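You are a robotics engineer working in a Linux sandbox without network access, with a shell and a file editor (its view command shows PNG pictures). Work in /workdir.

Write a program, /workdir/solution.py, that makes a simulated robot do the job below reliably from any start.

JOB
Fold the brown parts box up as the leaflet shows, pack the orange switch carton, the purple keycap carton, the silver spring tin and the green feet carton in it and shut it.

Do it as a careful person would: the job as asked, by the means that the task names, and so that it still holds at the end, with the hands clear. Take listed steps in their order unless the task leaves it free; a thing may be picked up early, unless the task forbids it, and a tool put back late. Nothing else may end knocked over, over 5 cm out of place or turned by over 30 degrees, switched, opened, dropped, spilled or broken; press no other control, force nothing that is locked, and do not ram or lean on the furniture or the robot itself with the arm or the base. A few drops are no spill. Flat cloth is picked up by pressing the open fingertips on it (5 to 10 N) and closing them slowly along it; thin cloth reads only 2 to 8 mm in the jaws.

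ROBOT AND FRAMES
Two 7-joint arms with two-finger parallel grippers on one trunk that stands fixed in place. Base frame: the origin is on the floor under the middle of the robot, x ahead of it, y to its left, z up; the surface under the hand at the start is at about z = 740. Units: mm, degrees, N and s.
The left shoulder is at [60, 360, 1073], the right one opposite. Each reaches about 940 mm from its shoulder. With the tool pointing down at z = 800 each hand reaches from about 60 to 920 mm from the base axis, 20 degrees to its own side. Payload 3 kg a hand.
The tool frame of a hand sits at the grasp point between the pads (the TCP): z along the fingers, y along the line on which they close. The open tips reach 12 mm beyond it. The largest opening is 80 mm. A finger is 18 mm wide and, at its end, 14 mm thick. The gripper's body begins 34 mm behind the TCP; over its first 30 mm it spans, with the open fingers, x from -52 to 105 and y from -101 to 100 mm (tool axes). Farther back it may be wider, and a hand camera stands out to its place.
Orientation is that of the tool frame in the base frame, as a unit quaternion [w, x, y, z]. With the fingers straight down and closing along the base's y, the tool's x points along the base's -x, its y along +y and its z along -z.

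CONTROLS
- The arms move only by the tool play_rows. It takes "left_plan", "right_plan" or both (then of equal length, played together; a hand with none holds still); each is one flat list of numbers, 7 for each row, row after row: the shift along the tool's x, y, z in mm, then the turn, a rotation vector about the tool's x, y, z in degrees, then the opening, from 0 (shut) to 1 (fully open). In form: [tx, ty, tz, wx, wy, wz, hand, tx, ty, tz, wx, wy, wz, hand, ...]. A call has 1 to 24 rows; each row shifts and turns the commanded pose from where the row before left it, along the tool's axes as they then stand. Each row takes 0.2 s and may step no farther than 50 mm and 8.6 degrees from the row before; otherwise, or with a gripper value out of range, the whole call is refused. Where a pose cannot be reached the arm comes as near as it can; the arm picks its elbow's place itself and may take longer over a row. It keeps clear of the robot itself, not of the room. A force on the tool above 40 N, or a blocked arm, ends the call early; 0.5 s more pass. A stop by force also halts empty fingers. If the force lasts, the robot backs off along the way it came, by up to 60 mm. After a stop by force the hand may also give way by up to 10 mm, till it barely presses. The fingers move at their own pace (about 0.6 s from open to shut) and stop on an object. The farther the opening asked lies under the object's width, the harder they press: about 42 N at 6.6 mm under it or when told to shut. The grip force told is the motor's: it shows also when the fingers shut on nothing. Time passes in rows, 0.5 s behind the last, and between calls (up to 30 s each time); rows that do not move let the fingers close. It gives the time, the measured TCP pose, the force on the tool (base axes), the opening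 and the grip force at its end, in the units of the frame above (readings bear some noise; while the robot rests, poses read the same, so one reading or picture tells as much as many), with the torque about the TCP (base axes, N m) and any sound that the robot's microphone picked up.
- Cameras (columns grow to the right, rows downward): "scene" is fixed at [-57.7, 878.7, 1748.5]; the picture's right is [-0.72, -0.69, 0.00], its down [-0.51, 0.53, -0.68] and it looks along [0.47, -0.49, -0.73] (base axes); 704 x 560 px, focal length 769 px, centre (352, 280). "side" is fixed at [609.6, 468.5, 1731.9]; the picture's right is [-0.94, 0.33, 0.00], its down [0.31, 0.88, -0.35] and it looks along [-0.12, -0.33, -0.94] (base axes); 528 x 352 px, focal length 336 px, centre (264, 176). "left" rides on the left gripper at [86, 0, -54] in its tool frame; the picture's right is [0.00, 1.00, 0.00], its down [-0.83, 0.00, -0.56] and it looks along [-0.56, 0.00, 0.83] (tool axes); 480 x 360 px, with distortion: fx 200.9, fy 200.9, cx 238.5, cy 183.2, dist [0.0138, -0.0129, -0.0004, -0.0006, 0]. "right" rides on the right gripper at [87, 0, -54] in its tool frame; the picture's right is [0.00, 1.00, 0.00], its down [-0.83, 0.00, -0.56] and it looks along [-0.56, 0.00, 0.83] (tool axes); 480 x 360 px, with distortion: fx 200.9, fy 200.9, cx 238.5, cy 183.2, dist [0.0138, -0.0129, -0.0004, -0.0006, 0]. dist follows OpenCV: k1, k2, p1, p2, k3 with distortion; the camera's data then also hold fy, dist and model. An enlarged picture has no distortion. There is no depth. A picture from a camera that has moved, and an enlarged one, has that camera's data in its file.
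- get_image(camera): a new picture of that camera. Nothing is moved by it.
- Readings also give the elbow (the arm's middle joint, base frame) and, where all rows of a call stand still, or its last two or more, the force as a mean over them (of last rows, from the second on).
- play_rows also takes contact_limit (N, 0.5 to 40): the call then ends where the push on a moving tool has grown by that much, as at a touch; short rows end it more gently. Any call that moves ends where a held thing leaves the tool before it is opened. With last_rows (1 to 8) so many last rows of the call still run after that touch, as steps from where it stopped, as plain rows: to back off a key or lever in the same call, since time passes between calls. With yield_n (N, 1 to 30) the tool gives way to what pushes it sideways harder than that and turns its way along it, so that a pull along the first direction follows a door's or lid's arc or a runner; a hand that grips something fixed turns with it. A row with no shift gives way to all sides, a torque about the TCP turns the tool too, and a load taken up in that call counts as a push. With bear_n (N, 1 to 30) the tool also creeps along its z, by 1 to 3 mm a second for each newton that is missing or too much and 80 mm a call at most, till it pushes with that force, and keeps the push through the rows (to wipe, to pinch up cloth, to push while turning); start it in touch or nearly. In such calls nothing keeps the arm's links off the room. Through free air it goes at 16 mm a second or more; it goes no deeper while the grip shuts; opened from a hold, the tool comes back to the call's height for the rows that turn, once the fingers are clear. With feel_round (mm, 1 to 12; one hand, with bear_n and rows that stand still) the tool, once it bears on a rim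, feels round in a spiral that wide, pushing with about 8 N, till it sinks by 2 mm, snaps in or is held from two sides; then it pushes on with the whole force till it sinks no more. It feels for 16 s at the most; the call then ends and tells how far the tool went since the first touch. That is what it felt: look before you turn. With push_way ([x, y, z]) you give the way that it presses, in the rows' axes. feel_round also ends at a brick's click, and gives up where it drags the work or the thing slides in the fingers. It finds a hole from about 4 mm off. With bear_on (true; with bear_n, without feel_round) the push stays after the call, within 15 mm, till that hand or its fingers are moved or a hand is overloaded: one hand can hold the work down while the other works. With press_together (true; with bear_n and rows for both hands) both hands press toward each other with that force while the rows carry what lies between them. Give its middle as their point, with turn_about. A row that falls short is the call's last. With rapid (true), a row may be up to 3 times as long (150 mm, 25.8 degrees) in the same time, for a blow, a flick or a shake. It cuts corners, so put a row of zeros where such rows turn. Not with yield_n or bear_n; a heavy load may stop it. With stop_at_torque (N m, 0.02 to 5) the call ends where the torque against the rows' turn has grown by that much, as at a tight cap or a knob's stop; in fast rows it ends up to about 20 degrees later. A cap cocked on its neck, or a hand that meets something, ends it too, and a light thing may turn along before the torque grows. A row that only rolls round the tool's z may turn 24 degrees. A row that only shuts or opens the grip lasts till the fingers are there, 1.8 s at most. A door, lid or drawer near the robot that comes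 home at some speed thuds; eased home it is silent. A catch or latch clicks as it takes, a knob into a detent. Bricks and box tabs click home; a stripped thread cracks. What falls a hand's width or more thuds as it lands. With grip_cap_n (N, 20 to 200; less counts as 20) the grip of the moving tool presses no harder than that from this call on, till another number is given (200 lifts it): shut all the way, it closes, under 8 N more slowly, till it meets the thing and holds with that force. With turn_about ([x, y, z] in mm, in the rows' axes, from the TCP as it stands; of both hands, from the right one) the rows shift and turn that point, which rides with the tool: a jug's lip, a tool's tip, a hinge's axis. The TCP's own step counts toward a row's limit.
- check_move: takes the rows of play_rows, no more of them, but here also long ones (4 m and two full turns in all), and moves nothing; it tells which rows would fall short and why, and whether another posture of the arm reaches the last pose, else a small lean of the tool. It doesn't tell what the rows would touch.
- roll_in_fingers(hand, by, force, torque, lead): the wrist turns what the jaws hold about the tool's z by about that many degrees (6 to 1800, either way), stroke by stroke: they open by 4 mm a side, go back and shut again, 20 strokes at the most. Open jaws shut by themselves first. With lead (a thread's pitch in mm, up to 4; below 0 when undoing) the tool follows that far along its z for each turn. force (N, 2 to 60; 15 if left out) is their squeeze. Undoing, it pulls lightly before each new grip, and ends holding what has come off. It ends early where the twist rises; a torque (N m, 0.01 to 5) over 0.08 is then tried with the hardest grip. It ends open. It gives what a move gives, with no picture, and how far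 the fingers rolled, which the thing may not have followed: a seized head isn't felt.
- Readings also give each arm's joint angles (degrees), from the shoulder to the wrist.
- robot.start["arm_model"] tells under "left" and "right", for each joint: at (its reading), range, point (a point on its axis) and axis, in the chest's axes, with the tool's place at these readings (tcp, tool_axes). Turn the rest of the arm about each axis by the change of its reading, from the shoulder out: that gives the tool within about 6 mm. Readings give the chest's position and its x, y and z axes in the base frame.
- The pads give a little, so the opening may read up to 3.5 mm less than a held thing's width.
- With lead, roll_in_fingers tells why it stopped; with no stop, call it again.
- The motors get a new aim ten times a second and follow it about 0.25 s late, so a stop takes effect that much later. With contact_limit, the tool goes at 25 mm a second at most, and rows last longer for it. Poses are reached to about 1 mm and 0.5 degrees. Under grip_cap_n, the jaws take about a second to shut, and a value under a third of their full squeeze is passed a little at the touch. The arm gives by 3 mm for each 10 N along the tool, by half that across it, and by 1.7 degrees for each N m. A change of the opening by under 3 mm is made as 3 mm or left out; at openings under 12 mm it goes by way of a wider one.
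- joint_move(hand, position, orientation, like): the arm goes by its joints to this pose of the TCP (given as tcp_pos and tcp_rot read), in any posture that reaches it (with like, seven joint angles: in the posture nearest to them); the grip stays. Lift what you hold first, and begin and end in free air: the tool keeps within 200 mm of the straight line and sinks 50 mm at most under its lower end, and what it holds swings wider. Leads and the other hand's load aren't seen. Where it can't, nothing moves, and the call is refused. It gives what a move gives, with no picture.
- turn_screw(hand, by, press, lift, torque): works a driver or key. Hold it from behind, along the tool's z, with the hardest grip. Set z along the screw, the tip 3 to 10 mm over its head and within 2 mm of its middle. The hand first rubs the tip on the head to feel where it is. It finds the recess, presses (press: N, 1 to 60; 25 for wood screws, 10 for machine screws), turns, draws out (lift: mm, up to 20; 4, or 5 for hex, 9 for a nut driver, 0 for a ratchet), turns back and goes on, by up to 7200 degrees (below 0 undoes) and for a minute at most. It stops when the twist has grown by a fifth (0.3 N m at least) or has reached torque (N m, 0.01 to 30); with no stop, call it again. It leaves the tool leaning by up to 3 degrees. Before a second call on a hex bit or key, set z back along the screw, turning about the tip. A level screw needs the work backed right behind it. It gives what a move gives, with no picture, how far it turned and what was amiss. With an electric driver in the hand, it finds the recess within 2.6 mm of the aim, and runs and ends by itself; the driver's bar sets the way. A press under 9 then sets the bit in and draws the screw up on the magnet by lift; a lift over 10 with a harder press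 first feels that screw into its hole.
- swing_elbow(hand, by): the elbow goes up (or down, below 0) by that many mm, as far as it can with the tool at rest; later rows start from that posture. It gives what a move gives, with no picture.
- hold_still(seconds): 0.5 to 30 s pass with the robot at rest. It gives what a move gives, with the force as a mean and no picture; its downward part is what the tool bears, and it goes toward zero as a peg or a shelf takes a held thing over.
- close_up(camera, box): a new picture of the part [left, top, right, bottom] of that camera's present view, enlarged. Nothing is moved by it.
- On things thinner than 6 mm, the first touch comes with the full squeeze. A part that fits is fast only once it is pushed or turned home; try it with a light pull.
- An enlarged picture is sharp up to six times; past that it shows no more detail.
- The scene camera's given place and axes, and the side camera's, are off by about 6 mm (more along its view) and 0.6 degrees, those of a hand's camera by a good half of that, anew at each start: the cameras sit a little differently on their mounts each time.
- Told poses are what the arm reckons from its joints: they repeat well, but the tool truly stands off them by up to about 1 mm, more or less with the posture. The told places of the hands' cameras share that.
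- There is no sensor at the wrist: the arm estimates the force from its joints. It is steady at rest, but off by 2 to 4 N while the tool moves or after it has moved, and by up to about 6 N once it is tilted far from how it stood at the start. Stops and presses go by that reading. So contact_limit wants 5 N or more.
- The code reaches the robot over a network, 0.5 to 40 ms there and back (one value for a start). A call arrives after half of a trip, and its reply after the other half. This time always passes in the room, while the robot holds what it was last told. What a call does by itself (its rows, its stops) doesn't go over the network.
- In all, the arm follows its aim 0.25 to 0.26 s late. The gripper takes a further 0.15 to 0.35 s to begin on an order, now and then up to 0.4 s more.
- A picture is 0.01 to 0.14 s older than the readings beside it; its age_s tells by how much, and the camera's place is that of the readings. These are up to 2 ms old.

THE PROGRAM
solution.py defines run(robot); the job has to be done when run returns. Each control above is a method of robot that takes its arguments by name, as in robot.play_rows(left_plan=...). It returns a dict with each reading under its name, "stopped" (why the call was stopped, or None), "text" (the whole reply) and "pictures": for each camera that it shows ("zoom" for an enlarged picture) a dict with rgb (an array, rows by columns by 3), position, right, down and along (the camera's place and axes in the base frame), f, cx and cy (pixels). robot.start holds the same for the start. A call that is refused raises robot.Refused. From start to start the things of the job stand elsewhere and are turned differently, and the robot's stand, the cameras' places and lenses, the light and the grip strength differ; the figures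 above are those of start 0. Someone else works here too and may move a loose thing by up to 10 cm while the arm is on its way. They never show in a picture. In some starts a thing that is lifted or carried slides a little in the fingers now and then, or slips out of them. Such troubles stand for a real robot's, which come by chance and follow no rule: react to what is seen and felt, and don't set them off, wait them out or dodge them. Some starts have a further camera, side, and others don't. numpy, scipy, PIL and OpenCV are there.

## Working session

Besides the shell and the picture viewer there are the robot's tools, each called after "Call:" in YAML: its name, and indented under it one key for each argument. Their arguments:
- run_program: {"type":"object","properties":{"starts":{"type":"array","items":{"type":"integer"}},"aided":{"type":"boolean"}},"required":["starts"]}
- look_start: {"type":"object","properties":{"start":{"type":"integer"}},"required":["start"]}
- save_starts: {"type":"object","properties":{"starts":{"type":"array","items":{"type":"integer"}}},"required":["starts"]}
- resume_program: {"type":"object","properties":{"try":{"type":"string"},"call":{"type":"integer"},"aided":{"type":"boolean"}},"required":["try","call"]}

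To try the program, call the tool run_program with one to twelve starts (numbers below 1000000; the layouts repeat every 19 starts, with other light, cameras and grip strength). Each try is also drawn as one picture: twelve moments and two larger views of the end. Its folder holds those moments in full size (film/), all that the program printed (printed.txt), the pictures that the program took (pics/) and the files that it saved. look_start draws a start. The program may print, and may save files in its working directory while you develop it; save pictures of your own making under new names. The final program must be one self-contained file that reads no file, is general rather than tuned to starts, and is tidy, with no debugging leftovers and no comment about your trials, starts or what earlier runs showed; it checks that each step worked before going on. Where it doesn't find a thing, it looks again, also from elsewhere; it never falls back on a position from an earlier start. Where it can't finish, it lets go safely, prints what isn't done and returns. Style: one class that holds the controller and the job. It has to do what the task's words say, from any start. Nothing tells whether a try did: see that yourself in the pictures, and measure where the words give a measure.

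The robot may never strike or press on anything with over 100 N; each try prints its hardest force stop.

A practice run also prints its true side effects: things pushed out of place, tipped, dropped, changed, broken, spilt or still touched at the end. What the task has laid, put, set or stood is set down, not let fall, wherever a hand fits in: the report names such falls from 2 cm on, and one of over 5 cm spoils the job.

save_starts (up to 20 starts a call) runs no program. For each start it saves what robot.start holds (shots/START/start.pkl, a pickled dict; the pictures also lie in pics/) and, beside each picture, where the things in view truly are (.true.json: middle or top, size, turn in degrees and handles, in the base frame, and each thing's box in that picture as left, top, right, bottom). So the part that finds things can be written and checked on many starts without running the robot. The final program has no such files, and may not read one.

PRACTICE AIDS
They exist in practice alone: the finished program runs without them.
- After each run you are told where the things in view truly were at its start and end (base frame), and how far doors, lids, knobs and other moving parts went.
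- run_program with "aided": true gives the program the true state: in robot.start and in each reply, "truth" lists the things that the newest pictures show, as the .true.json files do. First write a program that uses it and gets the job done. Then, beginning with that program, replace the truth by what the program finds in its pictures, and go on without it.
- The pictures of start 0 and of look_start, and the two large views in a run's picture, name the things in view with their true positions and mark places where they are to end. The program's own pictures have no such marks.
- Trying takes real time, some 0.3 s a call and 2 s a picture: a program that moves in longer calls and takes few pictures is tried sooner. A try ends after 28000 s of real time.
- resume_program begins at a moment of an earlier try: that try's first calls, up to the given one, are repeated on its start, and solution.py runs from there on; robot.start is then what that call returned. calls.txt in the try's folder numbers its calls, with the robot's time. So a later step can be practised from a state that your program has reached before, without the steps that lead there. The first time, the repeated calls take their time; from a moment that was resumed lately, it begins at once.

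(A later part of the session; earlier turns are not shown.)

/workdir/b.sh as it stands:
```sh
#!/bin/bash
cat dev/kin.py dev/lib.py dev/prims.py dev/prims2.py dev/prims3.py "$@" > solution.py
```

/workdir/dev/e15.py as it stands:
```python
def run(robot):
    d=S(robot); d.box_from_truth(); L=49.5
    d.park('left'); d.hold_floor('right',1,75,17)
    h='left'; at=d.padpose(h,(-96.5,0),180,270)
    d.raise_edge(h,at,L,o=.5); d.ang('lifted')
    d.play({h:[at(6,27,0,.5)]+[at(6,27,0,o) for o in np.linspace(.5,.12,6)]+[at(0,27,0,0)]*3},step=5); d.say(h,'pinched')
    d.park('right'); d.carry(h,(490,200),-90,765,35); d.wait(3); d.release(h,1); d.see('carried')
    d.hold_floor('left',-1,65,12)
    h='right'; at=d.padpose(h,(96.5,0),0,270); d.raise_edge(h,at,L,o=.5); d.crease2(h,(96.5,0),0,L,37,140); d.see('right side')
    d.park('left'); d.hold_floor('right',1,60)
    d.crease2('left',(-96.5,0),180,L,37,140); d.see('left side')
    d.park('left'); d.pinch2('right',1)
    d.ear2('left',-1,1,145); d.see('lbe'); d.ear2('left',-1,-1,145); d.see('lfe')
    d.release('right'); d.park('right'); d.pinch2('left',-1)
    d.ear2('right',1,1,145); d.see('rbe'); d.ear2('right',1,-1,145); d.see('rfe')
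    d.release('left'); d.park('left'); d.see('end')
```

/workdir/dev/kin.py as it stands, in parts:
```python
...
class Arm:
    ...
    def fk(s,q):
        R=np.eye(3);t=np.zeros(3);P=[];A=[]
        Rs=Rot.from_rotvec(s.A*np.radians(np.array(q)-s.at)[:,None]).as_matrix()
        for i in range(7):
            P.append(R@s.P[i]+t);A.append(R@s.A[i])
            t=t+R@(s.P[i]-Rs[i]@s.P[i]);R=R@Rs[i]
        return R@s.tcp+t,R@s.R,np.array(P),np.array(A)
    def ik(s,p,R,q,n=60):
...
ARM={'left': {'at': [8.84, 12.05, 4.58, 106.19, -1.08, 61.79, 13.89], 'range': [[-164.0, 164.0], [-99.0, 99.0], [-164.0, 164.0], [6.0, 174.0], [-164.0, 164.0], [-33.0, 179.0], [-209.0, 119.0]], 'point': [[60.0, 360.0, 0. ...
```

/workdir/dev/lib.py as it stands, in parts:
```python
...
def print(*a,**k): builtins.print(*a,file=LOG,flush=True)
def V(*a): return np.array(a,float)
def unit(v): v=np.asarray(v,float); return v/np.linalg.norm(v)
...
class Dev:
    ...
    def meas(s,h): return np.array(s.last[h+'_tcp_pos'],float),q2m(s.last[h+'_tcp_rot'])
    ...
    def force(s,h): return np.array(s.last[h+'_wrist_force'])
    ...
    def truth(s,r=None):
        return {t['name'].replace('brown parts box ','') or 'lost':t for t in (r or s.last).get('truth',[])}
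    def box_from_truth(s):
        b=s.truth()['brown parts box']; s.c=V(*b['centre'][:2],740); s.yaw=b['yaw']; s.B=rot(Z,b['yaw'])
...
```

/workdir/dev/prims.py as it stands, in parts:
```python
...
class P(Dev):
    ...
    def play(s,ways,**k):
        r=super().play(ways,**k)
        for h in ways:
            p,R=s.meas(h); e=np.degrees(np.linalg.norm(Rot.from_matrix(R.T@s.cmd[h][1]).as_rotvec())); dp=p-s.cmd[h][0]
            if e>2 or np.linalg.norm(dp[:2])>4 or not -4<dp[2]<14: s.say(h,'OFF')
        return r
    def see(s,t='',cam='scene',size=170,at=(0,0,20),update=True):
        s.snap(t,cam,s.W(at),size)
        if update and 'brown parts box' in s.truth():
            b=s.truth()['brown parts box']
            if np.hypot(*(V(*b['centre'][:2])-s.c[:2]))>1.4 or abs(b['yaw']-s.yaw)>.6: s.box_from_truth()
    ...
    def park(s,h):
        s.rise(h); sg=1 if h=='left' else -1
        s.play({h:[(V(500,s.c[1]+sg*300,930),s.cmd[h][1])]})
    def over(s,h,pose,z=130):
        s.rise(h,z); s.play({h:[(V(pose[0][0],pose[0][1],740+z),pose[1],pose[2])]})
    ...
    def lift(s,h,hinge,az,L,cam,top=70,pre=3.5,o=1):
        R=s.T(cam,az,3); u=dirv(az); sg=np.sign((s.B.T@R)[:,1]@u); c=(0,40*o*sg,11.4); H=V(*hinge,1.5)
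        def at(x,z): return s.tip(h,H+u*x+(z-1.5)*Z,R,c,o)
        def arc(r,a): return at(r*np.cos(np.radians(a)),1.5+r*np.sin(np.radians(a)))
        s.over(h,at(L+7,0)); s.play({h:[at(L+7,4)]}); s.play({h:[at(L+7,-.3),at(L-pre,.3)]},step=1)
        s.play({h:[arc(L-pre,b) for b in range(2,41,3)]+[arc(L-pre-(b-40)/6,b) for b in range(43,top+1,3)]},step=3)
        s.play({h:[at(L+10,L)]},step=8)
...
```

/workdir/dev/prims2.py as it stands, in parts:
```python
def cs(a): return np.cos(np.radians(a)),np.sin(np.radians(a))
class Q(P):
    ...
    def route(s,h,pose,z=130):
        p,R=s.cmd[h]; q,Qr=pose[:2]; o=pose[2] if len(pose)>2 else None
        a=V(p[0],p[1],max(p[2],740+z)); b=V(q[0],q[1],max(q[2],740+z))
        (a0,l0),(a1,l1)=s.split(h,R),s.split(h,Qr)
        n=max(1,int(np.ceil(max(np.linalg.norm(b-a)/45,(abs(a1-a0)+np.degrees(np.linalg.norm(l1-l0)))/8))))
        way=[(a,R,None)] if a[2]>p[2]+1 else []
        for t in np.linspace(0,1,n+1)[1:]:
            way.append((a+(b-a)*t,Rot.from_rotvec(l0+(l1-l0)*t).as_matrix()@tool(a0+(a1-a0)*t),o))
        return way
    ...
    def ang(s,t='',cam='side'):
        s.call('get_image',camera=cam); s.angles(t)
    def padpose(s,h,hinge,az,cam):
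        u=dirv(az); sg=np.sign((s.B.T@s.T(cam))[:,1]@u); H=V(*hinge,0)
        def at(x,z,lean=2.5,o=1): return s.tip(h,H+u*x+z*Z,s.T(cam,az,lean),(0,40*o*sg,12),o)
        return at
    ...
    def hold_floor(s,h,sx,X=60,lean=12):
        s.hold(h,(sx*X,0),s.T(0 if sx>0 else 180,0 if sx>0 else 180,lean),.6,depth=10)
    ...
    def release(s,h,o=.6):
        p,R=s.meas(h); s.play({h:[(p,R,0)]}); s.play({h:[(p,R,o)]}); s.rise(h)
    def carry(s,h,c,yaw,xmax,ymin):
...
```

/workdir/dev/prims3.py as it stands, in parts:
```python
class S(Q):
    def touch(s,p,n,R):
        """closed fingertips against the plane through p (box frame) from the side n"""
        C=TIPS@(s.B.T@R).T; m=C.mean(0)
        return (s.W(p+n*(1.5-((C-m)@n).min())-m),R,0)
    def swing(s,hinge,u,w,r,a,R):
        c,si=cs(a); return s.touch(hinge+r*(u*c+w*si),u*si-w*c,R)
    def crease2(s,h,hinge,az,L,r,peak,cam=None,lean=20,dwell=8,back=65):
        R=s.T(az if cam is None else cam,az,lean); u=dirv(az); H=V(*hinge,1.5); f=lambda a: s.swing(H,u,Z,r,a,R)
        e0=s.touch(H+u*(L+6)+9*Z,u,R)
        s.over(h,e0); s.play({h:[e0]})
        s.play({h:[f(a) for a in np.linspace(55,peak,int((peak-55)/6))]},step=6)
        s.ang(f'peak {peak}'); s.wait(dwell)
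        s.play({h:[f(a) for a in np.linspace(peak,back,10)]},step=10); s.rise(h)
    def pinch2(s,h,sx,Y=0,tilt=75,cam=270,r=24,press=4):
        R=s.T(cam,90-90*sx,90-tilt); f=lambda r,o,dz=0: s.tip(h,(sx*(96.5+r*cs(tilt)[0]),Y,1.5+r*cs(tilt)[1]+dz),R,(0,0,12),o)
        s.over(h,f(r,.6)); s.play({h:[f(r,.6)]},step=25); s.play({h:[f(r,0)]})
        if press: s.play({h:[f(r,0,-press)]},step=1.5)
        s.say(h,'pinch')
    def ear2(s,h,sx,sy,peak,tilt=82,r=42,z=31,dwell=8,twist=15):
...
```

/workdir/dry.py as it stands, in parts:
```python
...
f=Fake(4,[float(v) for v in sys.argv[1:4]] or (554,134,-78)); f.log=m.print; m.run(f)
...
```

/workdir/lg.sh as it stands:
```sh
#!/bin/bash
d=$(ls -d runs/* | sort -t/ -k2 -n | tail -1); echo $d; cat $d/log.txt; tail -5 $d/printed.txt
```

```bash
cd /workdir; ./lg.sh | cut -c1-170; ls runs/020_start4/pics | grep zoom.png
```

```text
runs/020_start4
#5 hold r p [570.2  57.7 757.1] err [-0.1  0.5 10.1] 0.3 loc [78.  -0.  17.1] Fl [-1.9 -6.9 22.2] w 48.4 q [ 16  48  22 105  -1  24 -71]
#9 preload zc=0.8 l p [532.7 236.6 754.4] err [-0.3  3.7  0.9] 0.4 loc [-104.8    0.5   14.4] Fl [-9.4 -1.   0. ] w 80.0 q [ 11  28   3 137   2  13  24]
#11 lifted ANG [556.0, 133.0, 741.0] -78.0 0 bw=0 fw=0 iw=-0 lbe=0 lfe=-0 ls=12 rbe=0 rfe=0 rs=0 wt=-0
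#12 pinched l p [534.  228.2 780.1] err [ 0.1 -0.2  1.1] 0.2 loc [-96.3   0.   40.1] Fl [ 2.8 -2.1 -0.8] w 0.0 q [ 15  25   0 137  -1  18  28]
#21 carried ANG [556.0, 133.0, 741.0] -78.0 0 bw=0 fw=0 iw=-0 lbe=0 lfe=-0 llw=-0 ls=12 lid=-0 wt=-0
#25 hold l p [542.8 198.1 756.6] err [ 0.8 -0.9 10.1] 0.2 loc [-66.4   0.6  16.6] Fl [-1.7 -6.8 20.4] w 48.0 q [  0  31  17 136  13   9 -76]
#29 preload zc=0.6 r p [579.1  29.4 754.1] err [ 2.1 -4.7  0.8] 0.7 loc [106.1   1.1  14.1] Fl [ 8.2 -0.6  3.1] w 80.0 q [ 25  46  12 102 -12  32  32]
#29 OFF r p [579.1  29.4 754.1] err [ 2.1 -4.7  0.8] 0.7 loc [106.1   1.1  14.1] Fl [ 8.2 -0.6  3.1] w 80.0 q [ 25  46  12 102 -12  32  32]
#34 peak 140 ANG [557.0, 134.0, 741.0] -78.0 0 bw=0 fw=0 iw=-0 lbe=0 lfe=-0 ls=12 rbe=-4 rfe=-4 rs=137 wt=-0
#38 right side ANG [557.0, 134.0, 741.0] -78.0 0 bw=0 fw=0 iw=-0 lbe=0 lfe=-0 ls=12 rbe=-1 rfe=-1 rs=81 wt=-0
#43 hold r p [570.3  72.2 756.8] err [ 0.3 -0.7 10.3] 0.3 loc [63.2  0.2 16.8] Fl [ 0.9 -7.8 21.2] w 48.0 q [ 12  52  28 100 -22  30 -53]
#47 peak 140 ANG [558.0, 135.0, 741.0] -78.0 0 bw=0 fw=0 iw=-0 lbe=0 lfe=-0 ls=12 rbe=-1 rfe=-1 rs=81 wt=-0
#51 left side ANG [558.0, 135.0, 741.0] -78.0 0 bw=0 fw=0 iw=-0 lbe=0 lfe=-0 ls=12 rbe=-1 rfe=-1 rs=81 wt=-0
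#56 pinch r p [580.   31.9 776.1] err [-0.   0.4  3.8] 0.2 loc [105.4   0.1  36.1] Fl [-1.4 -3.8  7.2] w 2.7 q [ 18  44  18 106   4  27  15]
#60 ear 60 ANG [557.0, 135.0, 741.0] -78.0 0 bw=0 fw=0 lbe=0 llw=-0 ls=12 lid=0 rbe=-1 rfe=-1 rs=75 wt=0
#62 ear peak 145 ANG [557.0, 135.0, 741.0] -78.0 0 bw=0 fw=0 lbe=0 lfe=-0 llw=-0 ls=12 lid=0 rbe=-1 rfe=-1 rs=75
#66 lbe ANG [557.0, 135.0, 741.0] -78.0 0 bw=0 fw=0 lbe=0 llw=-0 ls=12 lid=-0 rbe=-1 rfe=-1 rs=75 wt=0
#70 ear 60 ANG [557.0, 135.0, 741.0] -78.0 0 bw=0 fw=0 iw=-0 lfe=-0 ls=12 rbe=-1 rfe=-1 rlw=0 rs=75 wt=0
#72 ear peak 145 ANG [557.0, 135.0, 741.0] -78.0 0 bw=0 fw=0 iw=-0 lbe=0 lfe=-0 ls=12 rbe=-1 rfe=-1 rs=75 wt=0
#76 lfe ANG [556.0, 135.0, 741.0] -78.0 0 bw=0 fw=0 iw=-0 lfe=-0 ls=12 rbe=-1 rfe=-1 rlw=0 rs=75 wt=0
#84 pinch l p [535.1 237.6 773.6] err [ 1.1 -0.9  1.3] 0.3 loc [-104.7    0.9   33.6] Fl [-0.4 -0.8 -1.8] w 0.0 q [  6  26  10 138  43  14 -15]
#88 ear 60 ANG [537.0, 170.0, 742.0] -74.0 0 bw=-0 fw=0 lbe=0 lfe=-0 ls=12 lid=0 rbe=2 rlw=0 rs=79 wt=0
#90 ear peak 145 ANG [521.0, 188.0, 742.0] -76.0 0 bw=-0 fw=0 lbe=0 lfe=-0 ls=12 rbe=2 rfe=-1 rlw=0 rs=80 wt=0
#94 rbe ANG [521.0, 188.0, 742.0] -76.0 0 bw=-0 fw=0 lbe=0 lfe=-0 ls=12 lid=0 rbe=2 rlw=0 rs=80 wt=0
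   #97 GAP 4
#98 ear 60 ANG [524.0, 223.0, 741.0] -83.0 0 bw=0 fw=0 iw=-0 lbe=0 lfe=-0 ls=12 rbe=1 rfe=1 rs=81 wt=0
   #99 GAP 2
   SHORT right row 5 (row 5: the arm would meet the other arm; short by 5.0 mm and 0.0 degrees)
    r=super().play(ways,**k)
  File "solution.py", line 100, in play
    if 'out of reach' in key: print('   SHORT',key[:5],r[key]); raise RuntimeError('short')
                                                                ^^^^^^^^^^^^^^^^^^^^^^^^^^^
RuntimeError: short
028_zoom.png
051_zoom.png
068_zoom.png
082_zoom.png
087_zoom.png
094_zoom.png
099_zoom.png
115_zoom.png
120_zoom.png
```

```bash
cd /workdir; cat >> dev/prims3.py <<'E'
    def expect(s,name,lo,hi):
        T=s.truth()
        if name in T and not lo<=T[name]['now']<=hi: raise RuntimeError(name)
    def raise_edge(s,h,at,L,pre=5.5,z=130,o=.5):
        s.over(h,at(L+6,0),z); s.play({h:[at(L+6,5)]}); s.play({h:[at(L+6,-1.5)]},step=1)
        zc=-1.5+s.meas(h)[0][2]-s.cmd[h][0][2]
        s.play({h:[at(L+6,zc-1),at(L-pre,zc-1)]},step=1); print(f'#{s.n} preload zc={zc:.1f}',s.B.T@s.force(h))
        rad=lambda a: np.interp(a,[0,35,45,58],[L-pre,L-pre,L-pre-3,L*.68]); pt=lambda a: (rad(a)*cs(a)[0],zc+rad(a)*cs(a)[1])
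        s.play({h:[at(L-pre,zc+1),at(L-pre,zc+3)]+[at(*pt(a)) for a in range(7,59,3)]},step=5)
        s.play({h:[at(*pt(58),2.5,k) for k in np.linspace(1,o,6)]},step=5)
E
sed -i "s/d.ang('lifted')/d.ang('lifted'); d.expect('left side',50,100)/; s/d.see('right side')/d.see('right side'); d.expect('right side',70,100)/; s/d.see('lbe');/d.see('lbe'); d.expect('left back ear',40,120);/" dev/e15.py; ./b.sh dev/e15.py; python3 dry.py | cut -c1-100 | grep -B0 -A1 dry
```

```text
   dry #31 ['right'] gap 6 bodyz 45 ik 0
   dry #32 ['right'] gap 6 bodyz 72 ik 0
#36 peak 140 ANG None None None 
```

Call:
run_program:
  starts: [4]
  aided: true

```text
start 4: the program crashed; ended at 25 s after 11 calls; force stops 1, the hardest at 46 N; side effects: parts box is still touched; picture: runs/021_start4/film.png
truly, at the start (base frame, mm): brown parts box middle [554.0, 134.0, 741.0], turned -78.0 degrees; orange switch carton middle [437.0, -211.0, 754.0], turned 50.0 degrees; brown parts box inside top [556.0, 134.0, 743.0], turned -78.0 degrees; purple keycap carton middle [558.0, -193.0, 753.0], turned 43.0 degrees; silver spring tin middle [490.0, -266.0, 753.0], turned 47.0 degrees; green feet carton middle [505.0, -137.0, 753.0], turned 53.0 degrees; teal t-shirt middle [529.0, -536.0, 786.0], its own corners (two of the hem, then the upper outer ends) [[627.0, -579.0, 742.0], [595.0, -560.0, 741.0], [626.0, -496.0, 770.0], [625.0, -510.0, 744.0]], the middle of its top edge [470.0, -515.0, 819.0], 12% lying open; brown parts box left back ear middle [614.0, 270.0, 741.0], turned to 0.0 degrees (shut 90.0, open 0.0); brown parts box left lid wing middle [699.0, 276.0, 741.0], turned to 0.0 degrees (shut 90.0, open 0.0); brown parts box back wall middle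 [639.0, 151.0, 741.0], turned to -0.0 degrees (shut 90.0, open 0.0); brown parts box lid middle [718.0, 167.0, 741.0], turned to -0.0 degrees (shut 90.0, open 0.0); blue order tray middle [496.0, -204.0, 746.0], turned 47.0 degrees; brown parts box left side middle [530.0, 253.0, 741.0], turned to 0.0 degrees (shut 90.0, open 0.0); brown parts box lid flap middle [793.0, 183.0, 741.0], turned to 0.0 degrees (shut 90.0, open 0.0); brown parts box right lid wing middle [743.0, 60.0, 741.0], turned to 0.0 degrees (shut 90.0, open 0.0); brown parts box right back ear middle [663.0, 33.0, 741.0], turned to 0.0 degrees (shut 90.0, open 0.0)
truly, at the end (base frame, mm): brown parts box middle [558.0, 130.0, 741.0], turned -78.0 degrees; orange switch carton middle [437.0, -211.0, 754.0], turned 50.0 degrees; brown parts box inside top [560.0, 130.0, 743.0], turned -78.0 degrees; purple keycap carton middle [558.0, -193.0, 753.0], turned 43.0 degrees; silver spring tin middle [490.0, -266.0, 753.0], turned 47.0 degrees; green feet carton middle [505.0, -137.0, 753.0], turned 53.0 degrees; brown parts box right side middle [583.0, 11.0, 742.0], turned to 0.2 degrees (shut 90.0, open 0.0); brown parts box left side middle [534.0, 246.0, 752.0], turned to 25.4 degrees (shut 90.0, open 0.0); brown parts box right back ear middle [667.0, 29.0, 742.0], turned to 0.1 degrees (shut 90.0, open 0.0); brown parts box left front ear middle [449.0, 228.0, 752.0], turned to -0.0 degrees (shut 90.0, open 0.0); brown parts box right front ear middle [497.0, -6.0, 742.0], turned to 0.0 degrees (shut 90.0, open 0.0); brown parts box left back ear middle [618.0, 263.0, 752.0], turned to 0.0 degrees (shut 90.0, open 0.0); brown parts box back wall middle [643.0, 147.0, 742.0], turned to 0.0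 degrees (shut 90.0, open 0.0); brown parts box front wall middle [474.0, 112.0, 742.0], turned to 0.2 degrees (shut 90.0, open 0.0); brown parts box wall top middle [446.0, 107.0, 742.0], turned to 0.0 degrees (shut 90.0, open 0.0); brown parts box inner wall middle [420.0, 101.0, 742.0], turned to 0.0 degrees (shut 90.0, open 0.0)
truly, parts that move: brown parts box left back ear turns from 90 (shut) to 0 (open) degrees: 0 at the start, 0 to 0 on the way, 0 at the end; brown parts box left lid wing turns from 90 (shut) to 0 (open) degrees: 0 at the start, 0 to 0 on the way, 0 at the end; brown parts box back wall turns from 90 (shut) to 0 (open) degrees: -0 at the start, -0 to 0.1 on the way, 0 at the end; brown parts box lid turns from 90 (shut) to 0 (open) degrees: -0 at the start, -0 to -0 on the way, -0 at the end; brown parts box left side turns from 90 (shut) to 0 (open) degrees: 0 at the start, 0 to 55.1 on the way, 25.4 at the end; brown parts box lid flap turns from 90 (shut) to 0 (open) degrees: 0 at the start, 0 to 0 on the way, 0 at the end; brown parts box right lid wing turns from 90 (shut) to 0 (open) degrees: 0 at the start, 0 to 0 on the way, 0 at the end; brown parts box right back ear turns from 90 (shut) to 0 (open) degrees: 0 at the start, 0 to 0.1 on the way, 0.1 at the end
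Traceback (most recent call last):
  File "solution.py", line 318, in run
    d.raise_edge(h,at,L,o=.5); d.ang('lifted'); d.expect('left side',50,100)
    ~~~~~~~~~~~~^^^^^^^^^^^^^
  File "solution.py", line 313, in raise_edge
    s.play({h:[at(*pt(58),2.5,k) for k in np.linspace(1,o,6)]},step=5)
    ~~~~~~^^^^^^^^^^^^^^^^^^^^^^^^^^^^^^^^^^^^^^^^^^^^^^^^^^^^^^^^^^^^
  File "solution.py", line 160, in play
    r=super().play(ways,**k)
  File "solution.py", line 104, in play
    if r['stopped']: raise RuntimeError('stopped')
                     ^^^^^^^^^^^^^^^^^^^^^^^^^^^^^
RuntimeError: stopped
```

```bash
cd /workdir; ./lg.sh | cut -c1-150; ls runs/021_start4/pics | grep zoom.png | tr '\n' ' '
```

```text
runs/021_start4
#5 hold r p [570.5  57.3 757.1] err [ 0.2  0.1 10.1] 0.3 loc [78.5  0.2 17.1] Fl [ 0.8 -7.7 22.6] w 48.0 q [ 16  48  22 105  -1  24 -71]
#9 OFF l p [533.2 237.2 754.3] err [0.2 4.3 0.9] 0.6 loc [-105.3    1.1   14.3] Fl [-12.8  -1.6  -0.7] w 80.0 q [ 11  29   3 137   2  14  24]
#9 preload zc=0.7 [-12.8  -1.6  -0.7]
#10 OFF l p [538.5 214.7 793. ] err [ 0.1  7.4 10.1] 2.3 loc [-82.2   1.6  53. ] Fl [-21.9  -7.   24.7] w 80.0 q [ 16  23   1 136   0  20  30]
   STOP stopped in row 3 (left hand): the force on the tool passed its limit at 46 N (the readings are from after the 
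    r=super().play(ways,**k)
  File "solution.py", line 104, in play
    if r['stopped']: raise RuntimeError('stopped')
                     ^^^^^^^^^^^^^^^^^^^^^^^^^^^^^
RuntimeError: stopped
```

```bash
cd /workdir
python3 - <<'E'
s=open('dev/prims3.py').read()
i=s.index("        rad=lambda a: np.interp(a,[0,35,45,58]")
s=s[:i]+"""        pt=lambda a: ((L-pre)*cs(a)[0],zc+(L-pre)*cs(a)[1])
        s.play({h:[at(L-pre,zc+1),at(L-pre,zc+3)]+[at(*pt(a)) for a in range(7,top+1,3)]},step=5); print(f'#{s.n} top',s.B.T@s.force(h))
        s.play({h:[at(L+5,L)]},step=8)
"""
s=s.replace("def raise_edge(s,h,at,L,pre=5.5,z=130,o=.5):","def raise_edge(s,h,at,L,pre=5.5,z=130,top=58):")
open('dev/prims3.py','w').write(s)
E
cat > dev/e15.py <<'E'
def run(robot):
    d=S(robot); d.box_from_truth(); L=49.5
    d.park('left'); d.hold_floor('right',1,75,17)
    h='left'; d.raise_edge(h,d.padpose(h,(-96.5,0),180,270),L); d.ang('lifted'); d.expect('left side',15,100)
    d.crease2(h,(-96.5,0),180,L,37,140); d.see('left side'); d.park('right'); d.pinch2(h,-1,tilt=82,press=0)
    d.carry(h,(490,200),-90,765,35); d.release(h); d.see('carried')
    d.hold_floor('left',-1,72,15)
    h='right'; d.raise_edge(h,d.padpose(h,(96.5,0),0,270),L); d.crease2(h,(96.5,0),0,L,37,140); d.see('right side'); d.expect('right side',70,100)
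    d.park('left'); d.pinch2('right',1)
    d.ear2('left',-1,1,145); d.see('lbe'); d.expect('left back ear',40,120); d.ear2('left',-1,-1,145); d.see('lfe')
    d.release('right'); d.park('right'); d.pinch2('left',-1)
    d.ear2('right',1,1,145); d.see('rbe'); d.ear2('right',1,-1,145); d.see('rfe')
    d.release('left'); d.park('left'); d.see('end')
E
./b.sh dev/e15.py; python3 dry.py | cut -c1-100 | grep -B0 -A1 dry
```

```text
(no output)
```

Call:
run_program:
  starts: [4]
  aided: true

```text
start 4: the program crashed; ended at 77 s after 36 calls; force stops 0; side effects: parts box is still touched; picture: runs/022_start4/film.png
truly, at the start (base frame, mm): brown parts box middle [554.0, 134.0, 741.0], turned -78.0 degrees; orange switch carton middle [437.0, -211.0, 754.0], turned 50.0 degrees; brown parts box inside top [556.0, 134.0, 743.0], turned -78.0 degrees; purple keycap carton middle [558.0, -193.0, 753.0], turned 43.0 degrees; silver spring tin middle [490.0, -266.0, 753.0], turned 47.0 degrees; green feet carton middle [505.0, -137.0, 753.0], turned 53.0 degrees; teal t-shirt middle [529.0, -536.0, 786.0], its own corners (two of the hem, then the upper outer ends) [[627.0, -579.0, 742.0], [595.0, -560.0, 741.0], [626.0, -496.0, 770.0], [625.0, -510.0, 744.0]], the middle of its top edge [470.0, -515.0, 819.0], 12% lying open; brown parts box left back ear middle [614.0, 270.0, 741.0], turned to 0.0 degrees (shut 90.0, open 0.0); brown parts box left lid wing middle [699.0, 276.0, 741.0], turned to 0.0 degrees (shut 90.0, open 0.0); brown parts box back wall middle [639.0, 151.0, 741.0], turned to -0.0 degrees (shut 90.0, open 0.0); brown parts box lid middle [718.0, 167.0, 741.0], turned to -0.0 degrees (shut 90.0, open 0.0); blue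 order tray middle [496.0, -204.0, 746.0], turned 47.0 degrees; brown parts box left side middle [530.0, 253.0, 741.0], turned to 0.0 degrees (shut 90.0, open 0.0); brown parts box lid flap middle [793.0, 183.0, 741.0], turned to 0.0 degrees (shut 90.0, open 0.0); brown parts box right lid wing middle [743.0, 60.0, 741.0], turned to 0.0 degrees (shut 90.0, open 0.0); brown parts box right back ear middle [663.0, 33.0, 741.0], turned to 0.0 degrees (shut 90.0, open 0.0)
truly, at the end (base frame, mm): brown parts box middle [491.0, 197.0, 741.0], turned -90.0 degrees; orange switch carton middle [437.0, -211.0, 754.0], turned 50.0 degrees; brown parts box inside top [493.0, 197.0, 743.0], turned -90.0 degrees; purple keycap carton middle [558.0, -193.0, 753.0], turned 43.0 degrees; silver spring tin middle [490.0, -266.0, 753.0], turned 47.0 degrees; green feet carton middle [505.0, -137.0, 753.0], turned 53.0 degrees; brown parts box left side middle [491.0, 298.0, 766.0], turned to 80.8 degrees (shut 90.0, open 0.0); brown parts box left back ear middle [577.0, 298.0, 766.0], turned to -0.9 degrees (shut 90.0, open 0.0); brown parts box left front ear middle [404.0, 298.0, 766.0], turned to -0.9 degrees (shut 90.0, open 0.0); brown parts box back wall middle [577.0, 197.0, 741.0], turned to 0.1 degrees (shut 90.0, open 0.0); brown parts box front wall middle [405.0, 197.0, 742.0], turned to 0.0 degrees (shut 90.0, open 0.0); brown parts box right side middle [491.0, 76.0, 742.0], turned to 0.7 degrees (shut 90.0, open 0.0); brown parts box wall top middle [377.0, 197.0, 742.0], turned to -0.0 degrees (shut 90.0, open 0.0); brown parts box right back ear middle [577.0, 76.0, 742.0], turned to 0.2 degrees (shut 90.0, open 0.0); brown parts box right front ear middle [404.0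, 76.0, 742.0], turned to 0.2 degrees (shut 90.0, open 0.0); brown parts box inner wall middle [350.0, 197.0, 742.0], turned to -0.0 degrees (shut 90.0, open 0.0)
truly, parts that move: brown parts box left back ear turns from 90 (shut) to 0 (open) degrees: 0 at the start, -5.2 to 0 on the way, -0.9 at the end; brown parts box left lid wing turns from 90 (shut) to 0 (open) degrees: 0 at the start, 0 to 0 on the way, -0 at the end; brown parts box back wall turns from 90 (shut) to 0 (open) degrees: -0 at the start, -0.3 to 0.1 on the way, 0.1 at the end; brown parts box lid turns from 90 (shut) to 0 (open) degrees: -0 at the start, -0 to 0.1 on the way, 0 at the end; brown parts box left side turns from 90 (shut) to 0 (open) degrees: 0 at the start, 0 to 137.1 on the way, 80.8 at the end; brown parts box lid flap turns from 90 (shut) to 0 (open) degrees: 0 at the start, 0 to 0 on the way, 0 at the end; brown parts box right lid wing turns from 90 (shut) to 0 (open) degrees: 0 at the start, 0 to 0 on the way, 0 at the end; brown parts box right back ear turns from 90 (shut) to 0 (open) degrees: 0 at the start, 0 to 0.2 on the way, 0.2 at the end
Traceback (most recent call last):
  File "solution.py", line 321, in run
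    h='right'; d.raise_edge(h,d.padpose(h,(96.5,0),0,270),L); d.crease2(h,(96.5,0),0,L,37,140); d.see('right side'); d.expect('right side',70,100)
               ~~~~~~~~~~~~^^^^^^^^^^^^^^^^^^^^^^^^^^^^^^^^^
  File "solution.py", line 308, in raise_edge
    s.over(h,at(L+6,0),z); s.play({h:[at(L+6,5)]}); s.play({h:[at(L+6,-1.5)]},step=1)
    ~~~~~~^^^^^^^^^^^^^^^
  File "solution.py", line 230, in over
    def over(s,h,pose,z=130): s.play({h:s.route(h,pose,z)},step=46,turn=8.2)
                              ~~~~~~^^^^^^^^^^^^^^^^^^^^^^^^^^^^^^^^^^^^^^^^
  File "solution.py", line 160, in play
    r=super().play(ways,**k)
  File "solution.py", line 100, in play
    if 'out of reach' in key: print('   SHORT',key[:5],r[key]); raise RuntimeError('short')
                                                                ^^^^^^^^^^^^^^^^^^^^^^^^^^^
RuntimeError: short
```

```bash
cd /workdir; ./lg.sh | cut -c1-150; ls runs/022_start4/pics | grep zoom.png | tr '\n' ' '
```

```text
runs/022_start4
#5 hold r p [570.2  57.4 757. ] err [-0.1  0.2 10. ] 0.2 loc [78.3 -0.1 17. ] Fl [-0.5 -9.4 23.3] w 48.0 q [ 16  48  22 104  -1  24 -71]
#9 preload zc=0.8 [-10.7  -1.3   0.6]
#10 top [-6.8 -5.   5.7]
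#12 lifted ANG [557.0, 133.0, 741.0] -78.0 0 bw=0 fw=0 iw=-0 lbe=0 lfe=-0 ls=24 rbe=0 rfe=0 rs=0 wt=-0
#16 peak 140 ANG [557.0, 133.0, 741.0] -78.0 0 bw=0 fw=0 iw=-0 lbe=-3 lfe=-4 ls=137 rbe=0 rfe=0 rs=1 wt=-0
#20 left side ANG [558.0, 133.0, 741.0] -78.0 0 bw=0 fw=0 iw=-0 lbe=-1 lfe=-1 ls=81 rbe=0 rfe=0 rs=1 wt=-0
#24 pinch l p [536.4 230.6 778.6] err [-0.5 -1.7  1.5] 0.2 loc [-100.    -0.8   38.6] Fl [ 1.4 -1.  -0.8] w 2.7 q [  8  25   7 138  18  14   9]
#31 carried ANG [491.0, 197.0, 742.0] -90.0 0 bw=-0 fw=0 iw=-0 lbe=-1 lfe=-1 llw=-0 ls=81 lid=0 wt=-0
#35 hold l p [491.6 270.2 756.8] err [ 0.6 -1.9 10. ] 0.4 loc [-73.2   0.6  16.8] Fl [ 2.7 -6.5 20.6] w 48.4 q [  -8   26   19  144   37   11 -117]
   SHORT right row 8 (row 8: the arm would meet the other arm; short by 8.0 mm and 0.0 degrees)
    r=super().play(ways,**k)
  File "solution.py", line 100, in play
    if 'out of reach' in key: print('   SHORT',key[:5],r[key]); raise RuntimeError('short')
                                                                ^^^^^^^^^^^^^^^^^^^^^^^^^^^
RuntimeError: short
026_zoom.png 041_zoom.png 
```

```bash
cd /workdir; tail -3 runs/022_start4/calls.txt | cut -c1-300; ls runs/022_start4/film; grep -h "SHORT" runs/*/log.txt | cut -c1-150 | sort | uniq -c | head -20
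```

```text
34 72.7 s play_rows
35 74.2 s play_rows
36 77.0 s play_rows
00_0s.png
01_6s.png
02_12s.png
03_18s.png
04_24s.png
05_33s.png
06_50s.png
07_56s.png
08_61s.png
09_67s.png
10_73s.png
11_77s.png
      1    SHORT left  row 1 (row 1: the arm would meet the other arm; short by 9.0 mm and 0.0 degrees)
      1    SHORT left  row 14 (row 14: the arm would meet the other arm; short by 6.0 mm and 0.0 degrees)
      1    SHORT right row 1 (row 1: the arm would meet the other arm; short by 10.0 mm and 0.0 degrees)
      1    SHORT right row 1 (row 1: the arm would meet the other arm; short by 26.0 mm and 0.0 degrees)
      1    SHORT right row 1 (row 1: the arm would meet the other arm; short by 9.0 mm and 0.0 degrees)
      1    SHORT right row 16 (row 16: the arm would meet the other arm; short by 3.0 mm and 0.0 degrees)
      1    SHORT right row 2 (row 2: the arm would meet the other arm; short by 29.0 mm and 0.0 degrees)
      1    SHORT right row 5 (row 5: the arm would meet the other arm; short by 5.0 mm and 0.0 degrees)
      1    SHORT right row 8 (row 8: the arm would meet the other arm; short by 5.0 mm and 0.0 degrees)
      1    SHORT right row 8 (row 8: the arm would meet the other arm; short by 8.0 mm and 0.0 degrees)
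```

View /workdir/runs/022_start4/film.png

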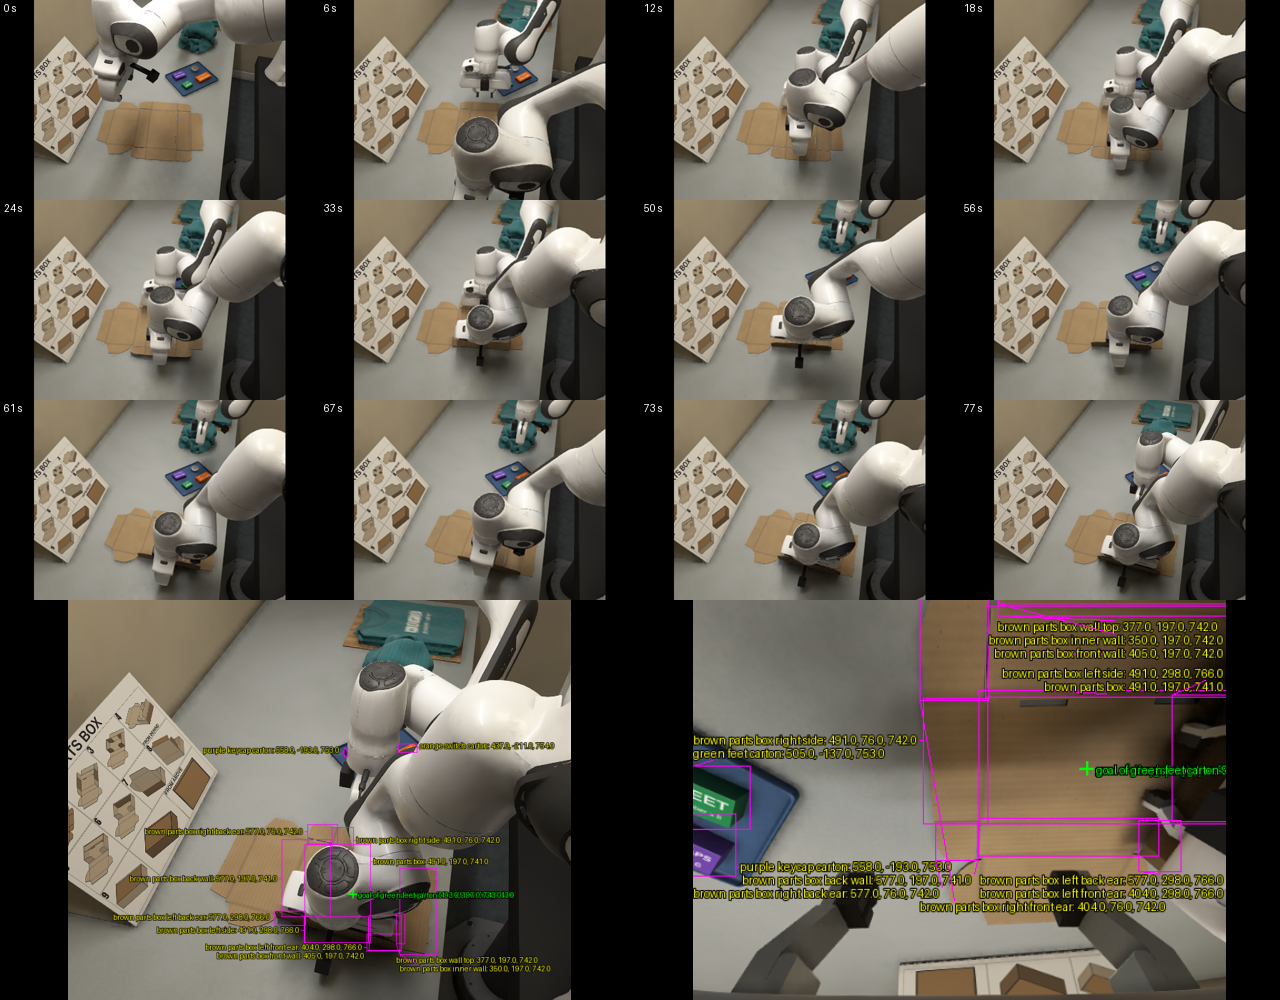

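```bash
cd /workdir; cat > tmp/k.py <<'E'
import sys; sys.path.insert(0,'dev'); from kin import *
np.set_printoptions(precision=0,suppress=True,linewidth=160)
A={h:Arm(ARM[h]) for h in ARM}
def show(h,q):
    t,R,P,Ax=A[h].fk(q); print(h,'tcp',t,'elbow',P[3],'wrist',P[5],'j7',P[6])
    return t,R,P
show('left',[-8,26,19,144,37,11,-117]); show('left',[8,25,7,138,18,14,9]);show('left',[6,26,10,138,43,14,-15])
t,R,P=show('right',[25,46,12,102,-12,32,32])
for y in(94,0,-100):
  q,e=A['right'].ik(np.array([491,y,870.]),np.array([[-1,0,0],[0,1,0],[0,0,-1.]]),[25,46,12,102,-12,32,32]); print(q); show('right',q)
E
python3 tmp/k.py
```

```text
left tcp [494. 272. 756.] elbow [ 270.  362. 1323.] wrist [416. 287. 966.] j7 [494. 298. 852.]
left tcp [541. 233. 780.] elbow [ 264.  321. 1325.] wrist [446. 256. 983.] j7 [537. 246. 879.]
left tcp [529. 235. 770.] elbow [ 269.  324. 1321.] wrist [443. 250. 977.] j7 [526. 261. 867.]
right tcp [580.  32. 754.] elbow [ 310. -225. 1234.] wrist [517. -38. 959.] j7 [581.  28. 854.]
[ 35.  29.  12. 110.  -9.  42.  52.]
right tcp [491.  94. 870.] elbow [ 234. -217. 1310.] wrist [ 437.   24. 1077.] j7 [491.  94. 970.]
[ 27.  20.  13. 125.  -8.  36.  45.]
right tcp [491.  -0. 870.] elbow [ 217. -260. 1342.] wrist [ 429.  -62. 1077.] j7 [491.  -0. 970.]
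[ 17.  13.  13. 137.  -6.  31.  35.]
right tcp [ 491. -100.  870.] elbow [ 195. -298. 1364.] wrist [ 419. -151. 1077.] j7 [ 491. -100.  970.]
```

```bash
cd /workdir
sed -i 's/z=130/z=88/g' dev/prims.py dev/prims2.py dev/prims3.py
sed -i 's/s.over(h,at(L+6,0),z); s.play({h:\[at(L+6,5)\]})/s.over(h,at(L+45,0),z); s.play({h:[at(L+6,15),at(L+6,5)]})/' dev/prims3.py
python3 - <<'E'
s=open('dev/prims2.py').read()
s=s.replace("b=V(q[0],q[1],max(q[2],740+z))","b=V(q[0],q[1],max(q[2],740+z))")
open('dev/prims2.py','w').write(s)
E
cat > dev/e16.py <<'E'
def run(robot):
    d=S(robot); d.box_from_truth(); L=49.5
    d.hold_floor('left',-1,72,15)
    h='right'; d.raise_edge(h,d.padpose(h,(96.5,0),0,270),L); d.crease2(h,(96.5,0),0,L,37,140); d.see('right side'); d.expect('right side',70,100)
    d.park('left'); d.pinch2('right',1)
    d.ear2('left',-1,1,145); d.see('lbe'); d.expect('left back ear',40,120); d.ear2('left',-1,-1,145); d.see('lfe')
    d.release('right'); d.park('right'); d.pinch2('left',-1)
    d.ear2('right',1,1,145); d.see('rbe'); d.ear2('right',1,-1,145); d.see('rfe')
    d.release('left'); d.park('left'); d.see('end')
E
./b.sh dev/e16.py; python3 dry.py 491 197 -90 | cut -c1-100 | grep -B0 -A1 dry; sed -n 29,33p runs/022_start4/calls.txt
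```

```text
29 65.5 s play_rows
30 66.7 s play_rows
31 66.7 s close_up
32 69.9 s play_rows
33 71.1 s play_rows
```

Call:
resume_program:
  try: "022_start4"
  call: 31
  aided: true

```text
start 4: the program crashed; ended at 111 s after 19 calls; force stops 0; side effects: parts box is still touched; picture: runs/023_start4/film.png
truly, at the start (base frame, mm): brown parts box middle [554.0, 134.0, 741.0], turned -78.0 degrees; orange switch carton middle [437.0, -211.0, 754.0], turned 50.0 degrees; brown parts box inside top [556.0, 134.0, 743.0], turned -78.0 degrees; purple keycap carton middle [558.0, -193.0, 753.0], turned 43.0 degrees; silver spring tin middle [490.0, -266.0, 753.0], turned 47.0 degrees; green feet carton middle [505.0, -137.0, 753.0], turned 53.0 degrees; teal t-shirt middle [529.0, -536.0, 786.0], its own corners (two of the hem, then the upper outer ends) [[627.0, -579.0, 742.0], [595.0, -560.0, 741.0], [626.0, -496.0, 770.0], [625.0, -510.0, 744.0]], the middle of its top edge [470.0, -515.0, 819.0], 12% lying open; brown parts box left back ear middle [614.0, 270.0, 741.0], turned to 0.0 degrees (shut 90.0, open 0.0); brown parts box left lid wing middle [699.0, 276.0, 741.0], turned to 0.0 degrees (shut 90.0, open 0.0); brown parts box back wall middle [639.0, 151.0, 741.0], turned to -0.0 degrees (shut 90.0, open 0.0); brown parts box lid middle [718.0, 167.0, 741.0], turned to -0.0 degrees (shut 90.0, open 0.0); blue order tray middle [496.0, -204.0, 746.0], turned 47.0 degrees; brown parts box left side middle [530.0, 253.0, 741.0], turned to 0.0 degrees (shut 90.0, open 0.0); brown parts box lid flap middle [793.0, 183.0, 741.0], turned to 0.0 degrees (shut 90.0, open 0.0); brown parts box right lid wing middle [743.0,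 60.0, 741.0], turned to 0.0 degrees (shut 90.0, open 0.0); brown parts box right back ear middle [663.0, 33.0, 741.0], turned to 0.0 degrees (shut 90.0, open 0.0)
truly, at the end (base frame, mm): brown parts box middle [493.0, 198.0, 741.0], turned -90.0 degrees; orange switch carton middle [437.0, -211.0, 754.0], turned 50.0 degrees; brown parts box inside top [494.0, 198.0, 743.0], turned -90.0 degrees; purple keycap carton middle [558.0, -193.0, 753.0], turned 43.0 degrees; silver spring tin middle [490.0, -266.0, 753.0], turned 47.0 degrees; brown parts box left side middle [493.0, 299.0, 766.0], turned to 80.8 degrees (shut 90.0, open 0.0); brown parts box right side middle [493.0, 78.0, 747.0], turned to 13.3 degrees (shut 90.0, open 0.0); brown parts box left back ear middle [578.0, 299.0, 766.0], turned to -0.9 degrees (shut 90.0, open 0.0); brown parts box left front ear middle [405.0, 299.0, 766.0], turned to -0.9 degrees (shut 90.0, open 0.0); brown parts box back wall middle [579.0, 199.0, 741.0], turned to 0.1 degrees (shut 90.0, open 0.0); brown parts box front wall middle [406.0, 198.0, 742.0], turned to 0.1 degrees (shut 90.0, open 0.0); brown parts box right front ear middle [405.0, 78.0, 747.0], turned to 0.2 degrees (shut 90.0, open 0.0); brown parts box right back ear middle [579.0, 78.0, 747.0], turned to 0.2 degrees (shut 90.0, open 0.0); brown parts box wall top middle [379.0, 198.0, 742.0], turned to -0.0 degrees (shut 90.0, open 0.0); brown parts box inner wall middle [351.0, 198.0, 742.0], turned to -0.0 degrees (shut 90.0, open 0.0); brown parts box left lid wing middle [663.0, 309.0, 742.0], turned to -0.0 degrees (shut 90.0, open 0.0)
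truly, parts that move: brown parts box left back ear turns from 90 (shut) to 0 (open) degrees: 0 at the start, -5.2 to 0 on the way, -0.9 at the end; brown parts box left lid wing turns from 90 (shut) to 0 (open) degrees: 0 at the start, 0 to 0 on the way, -0 at the end; brown parts box back wall turns from 90 (shut) to 0 (open) degrees: -0 at the start, -0.3 to 0.1 on the way, 0.1 at the end; brown parts box lid turns from 90 (shut) to 0 (open) degrees: -0 at the start, -0 to 0.1 on the way, 0.1 at the end; brown parts box left side turns from 90 (shut) to 0 (open) degrees: 0 at the start, 0 to 137.1 on the way, 80.8 at the end; brown parts box lid flap turns from 90 (shut) to 0 (open) degrees: 0 at the start, 0 to 0 on the way, 0 at the end; brown parts box right lid wing turns from 90 (shut) to 0 (open) degrees: 0 at the start, 0 to 0 on the way, 0 at the end; brown parts box right back ear turns from 90 (shut) to 0 (open) degrees: 0 at the start, 0 to 0.2 on the way, 0.2 at the end
Traceback (most recent call last):
  File "solution.py", line 317, in run
    h='right'; d.raise_edge(h,d.padpose(h,(96.5,0),0,270),L); d.crease2(h,(96.5,0),0,L,37,140); d.see('right side'); d.expect('right side',70,100)
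                                                                                                                     ~~~~~~~~^^^^^^^^^^^^^^^^^^^^^
  File "solution.py", line 306, in expect
    if name in T and not lo<=T[name]['now']<=hi: raise RuntimeError(name)
                                                 ^^^^^^^^^^^^^^^^^^^^^^^^
RuntimeError: right side
```

```bash
cd /workdir; ./lg.sh | cut -c1-150; ls runs/023_start4/pics | grep zoom.png | tr '\n' ' '
```

```text
runs/023_start4
#4 hold l p [491.5 271.9 756.7] err [ 0.5 -0.2  9.9] 0.3 loc [-74.9   0.5  16.7] Fl [ 1.6 -7.7 25.9] w 48.0 q [ -13   26   23  145   30   10 -113]
#8 preload zc=1.2 [ 6.9 -1.3  0.8]
#9 top [-1.7 -2.1  0.2]
#14 peak 140 ANG [493.0, 199.0, 741.0] -90.0 0 bw=0 fw=0 iw=-0 lbe=-1 lfe=-1 ls=81 rbe=0 rfe=0 rs=13 wt=-0
#19 right side ANG [493.0, 198.0, 741.0] -90.0 0 bw=0 fw=0 iw=-0 lbe=-1 lfe=-1 ls=81 rbe=0 rfe=0 rs=13 wt=-0
                                                                                                                     ~~~~~~~~^^^^^^^^^^^^^^^^^^^^^
  File "solution.py", line 306, in expect
    if name in T and not lo<=T[name]['now']<=hi: raise RuntimeError(name)
                                                 ^^^^^^^^^^^^^^^^^^^^^^^^
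RuntimeError: right side
042_zoom.png 068_zoom.png 
```

```bash
cd /workdir
python3 - <<'E'
s=open('dev/prims3.py').read()
i=s.index("    def raise_edge")
s=s[:i]+"""    def raise_edge(s,h,at,L,pre=5.5,z=88,top=58):
        u=unit(at(1,0)[0]-at(0,0)[0])
        s.over(h,at(L+45,0),z); s.play({h:[at(L+6,15),at(L+6,5)]}); s.play({h:[at(L+6,-1.5)]},step=1)
        zc=-1.5+s.meas(h)[0][2]-s.cmd[h][0][2]; F0=s.force(h)@u
        s.play({h:[at(L+6,zc-1),at(L-pre+1,zc-1)]},step=1); e=(s.meas(h)[0]-s.cmd[h][0])@u
        print(f'#{s.n} preload zc={zc:.1f} e={e:.1f} F0 {F0:.1f} F {s.force(h)@u:.1f}')
        r=L-pre+1-np.clip(1.3*(4.8-e),0,4); pt=lambda a,r: (r*cs(a)[0],zc+r*cs(a)[1])
        s.play({h:[at(r,zc-1),at(r,zc-1),at(r,zc+1),at(r,zc+3)]+[at(*pt(a,r)) for a in range(8,41,4)]},step=5); print(f'#{s.n} top1 r={r:.1f} {s.force(h)@u:.1f}')
        s.play({h:[at(L+7,30),at(L+7,6)]},step=8); s.ang('stroke1')
        r=L-pre; s.play({h:[at(L+6,zc+2),at(L,zc+1),at(r,zc+1),at(r,zc+3)]+[at(*pt(a,r)) for a in range(7,top+1,3)]},step=3); print(f'#{s.n} top2 {s.force(h)@u:.1f}')
        s.play({h:[at(L+5,L)]},step=8)
"""
s=s.replace("e0=s.touch(H+u*(L+6)+9*Z,u,R)","e0=s.touch(H+u*(L+6)+6*Z,u,R)").replace("[f(a) for a in np.linspace(55,peak,int((peak-55)/6))]","[s.touch(H+u*(L-6)+8*Z,u,R)]+[s.swing(H,u,Z,np.interp(a,[25,60],[L-7,r]),a,R) for a in np.linspace(25,peak,int((peak-25)/7))]")
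open('dev/prims3.py','w').write(s)
E
./b.sh dev/e16.py; python3 dry.py 491 197 -90 | cut -c1-100 | grep -B0 -A1 dry
```

```text
(no output)
```

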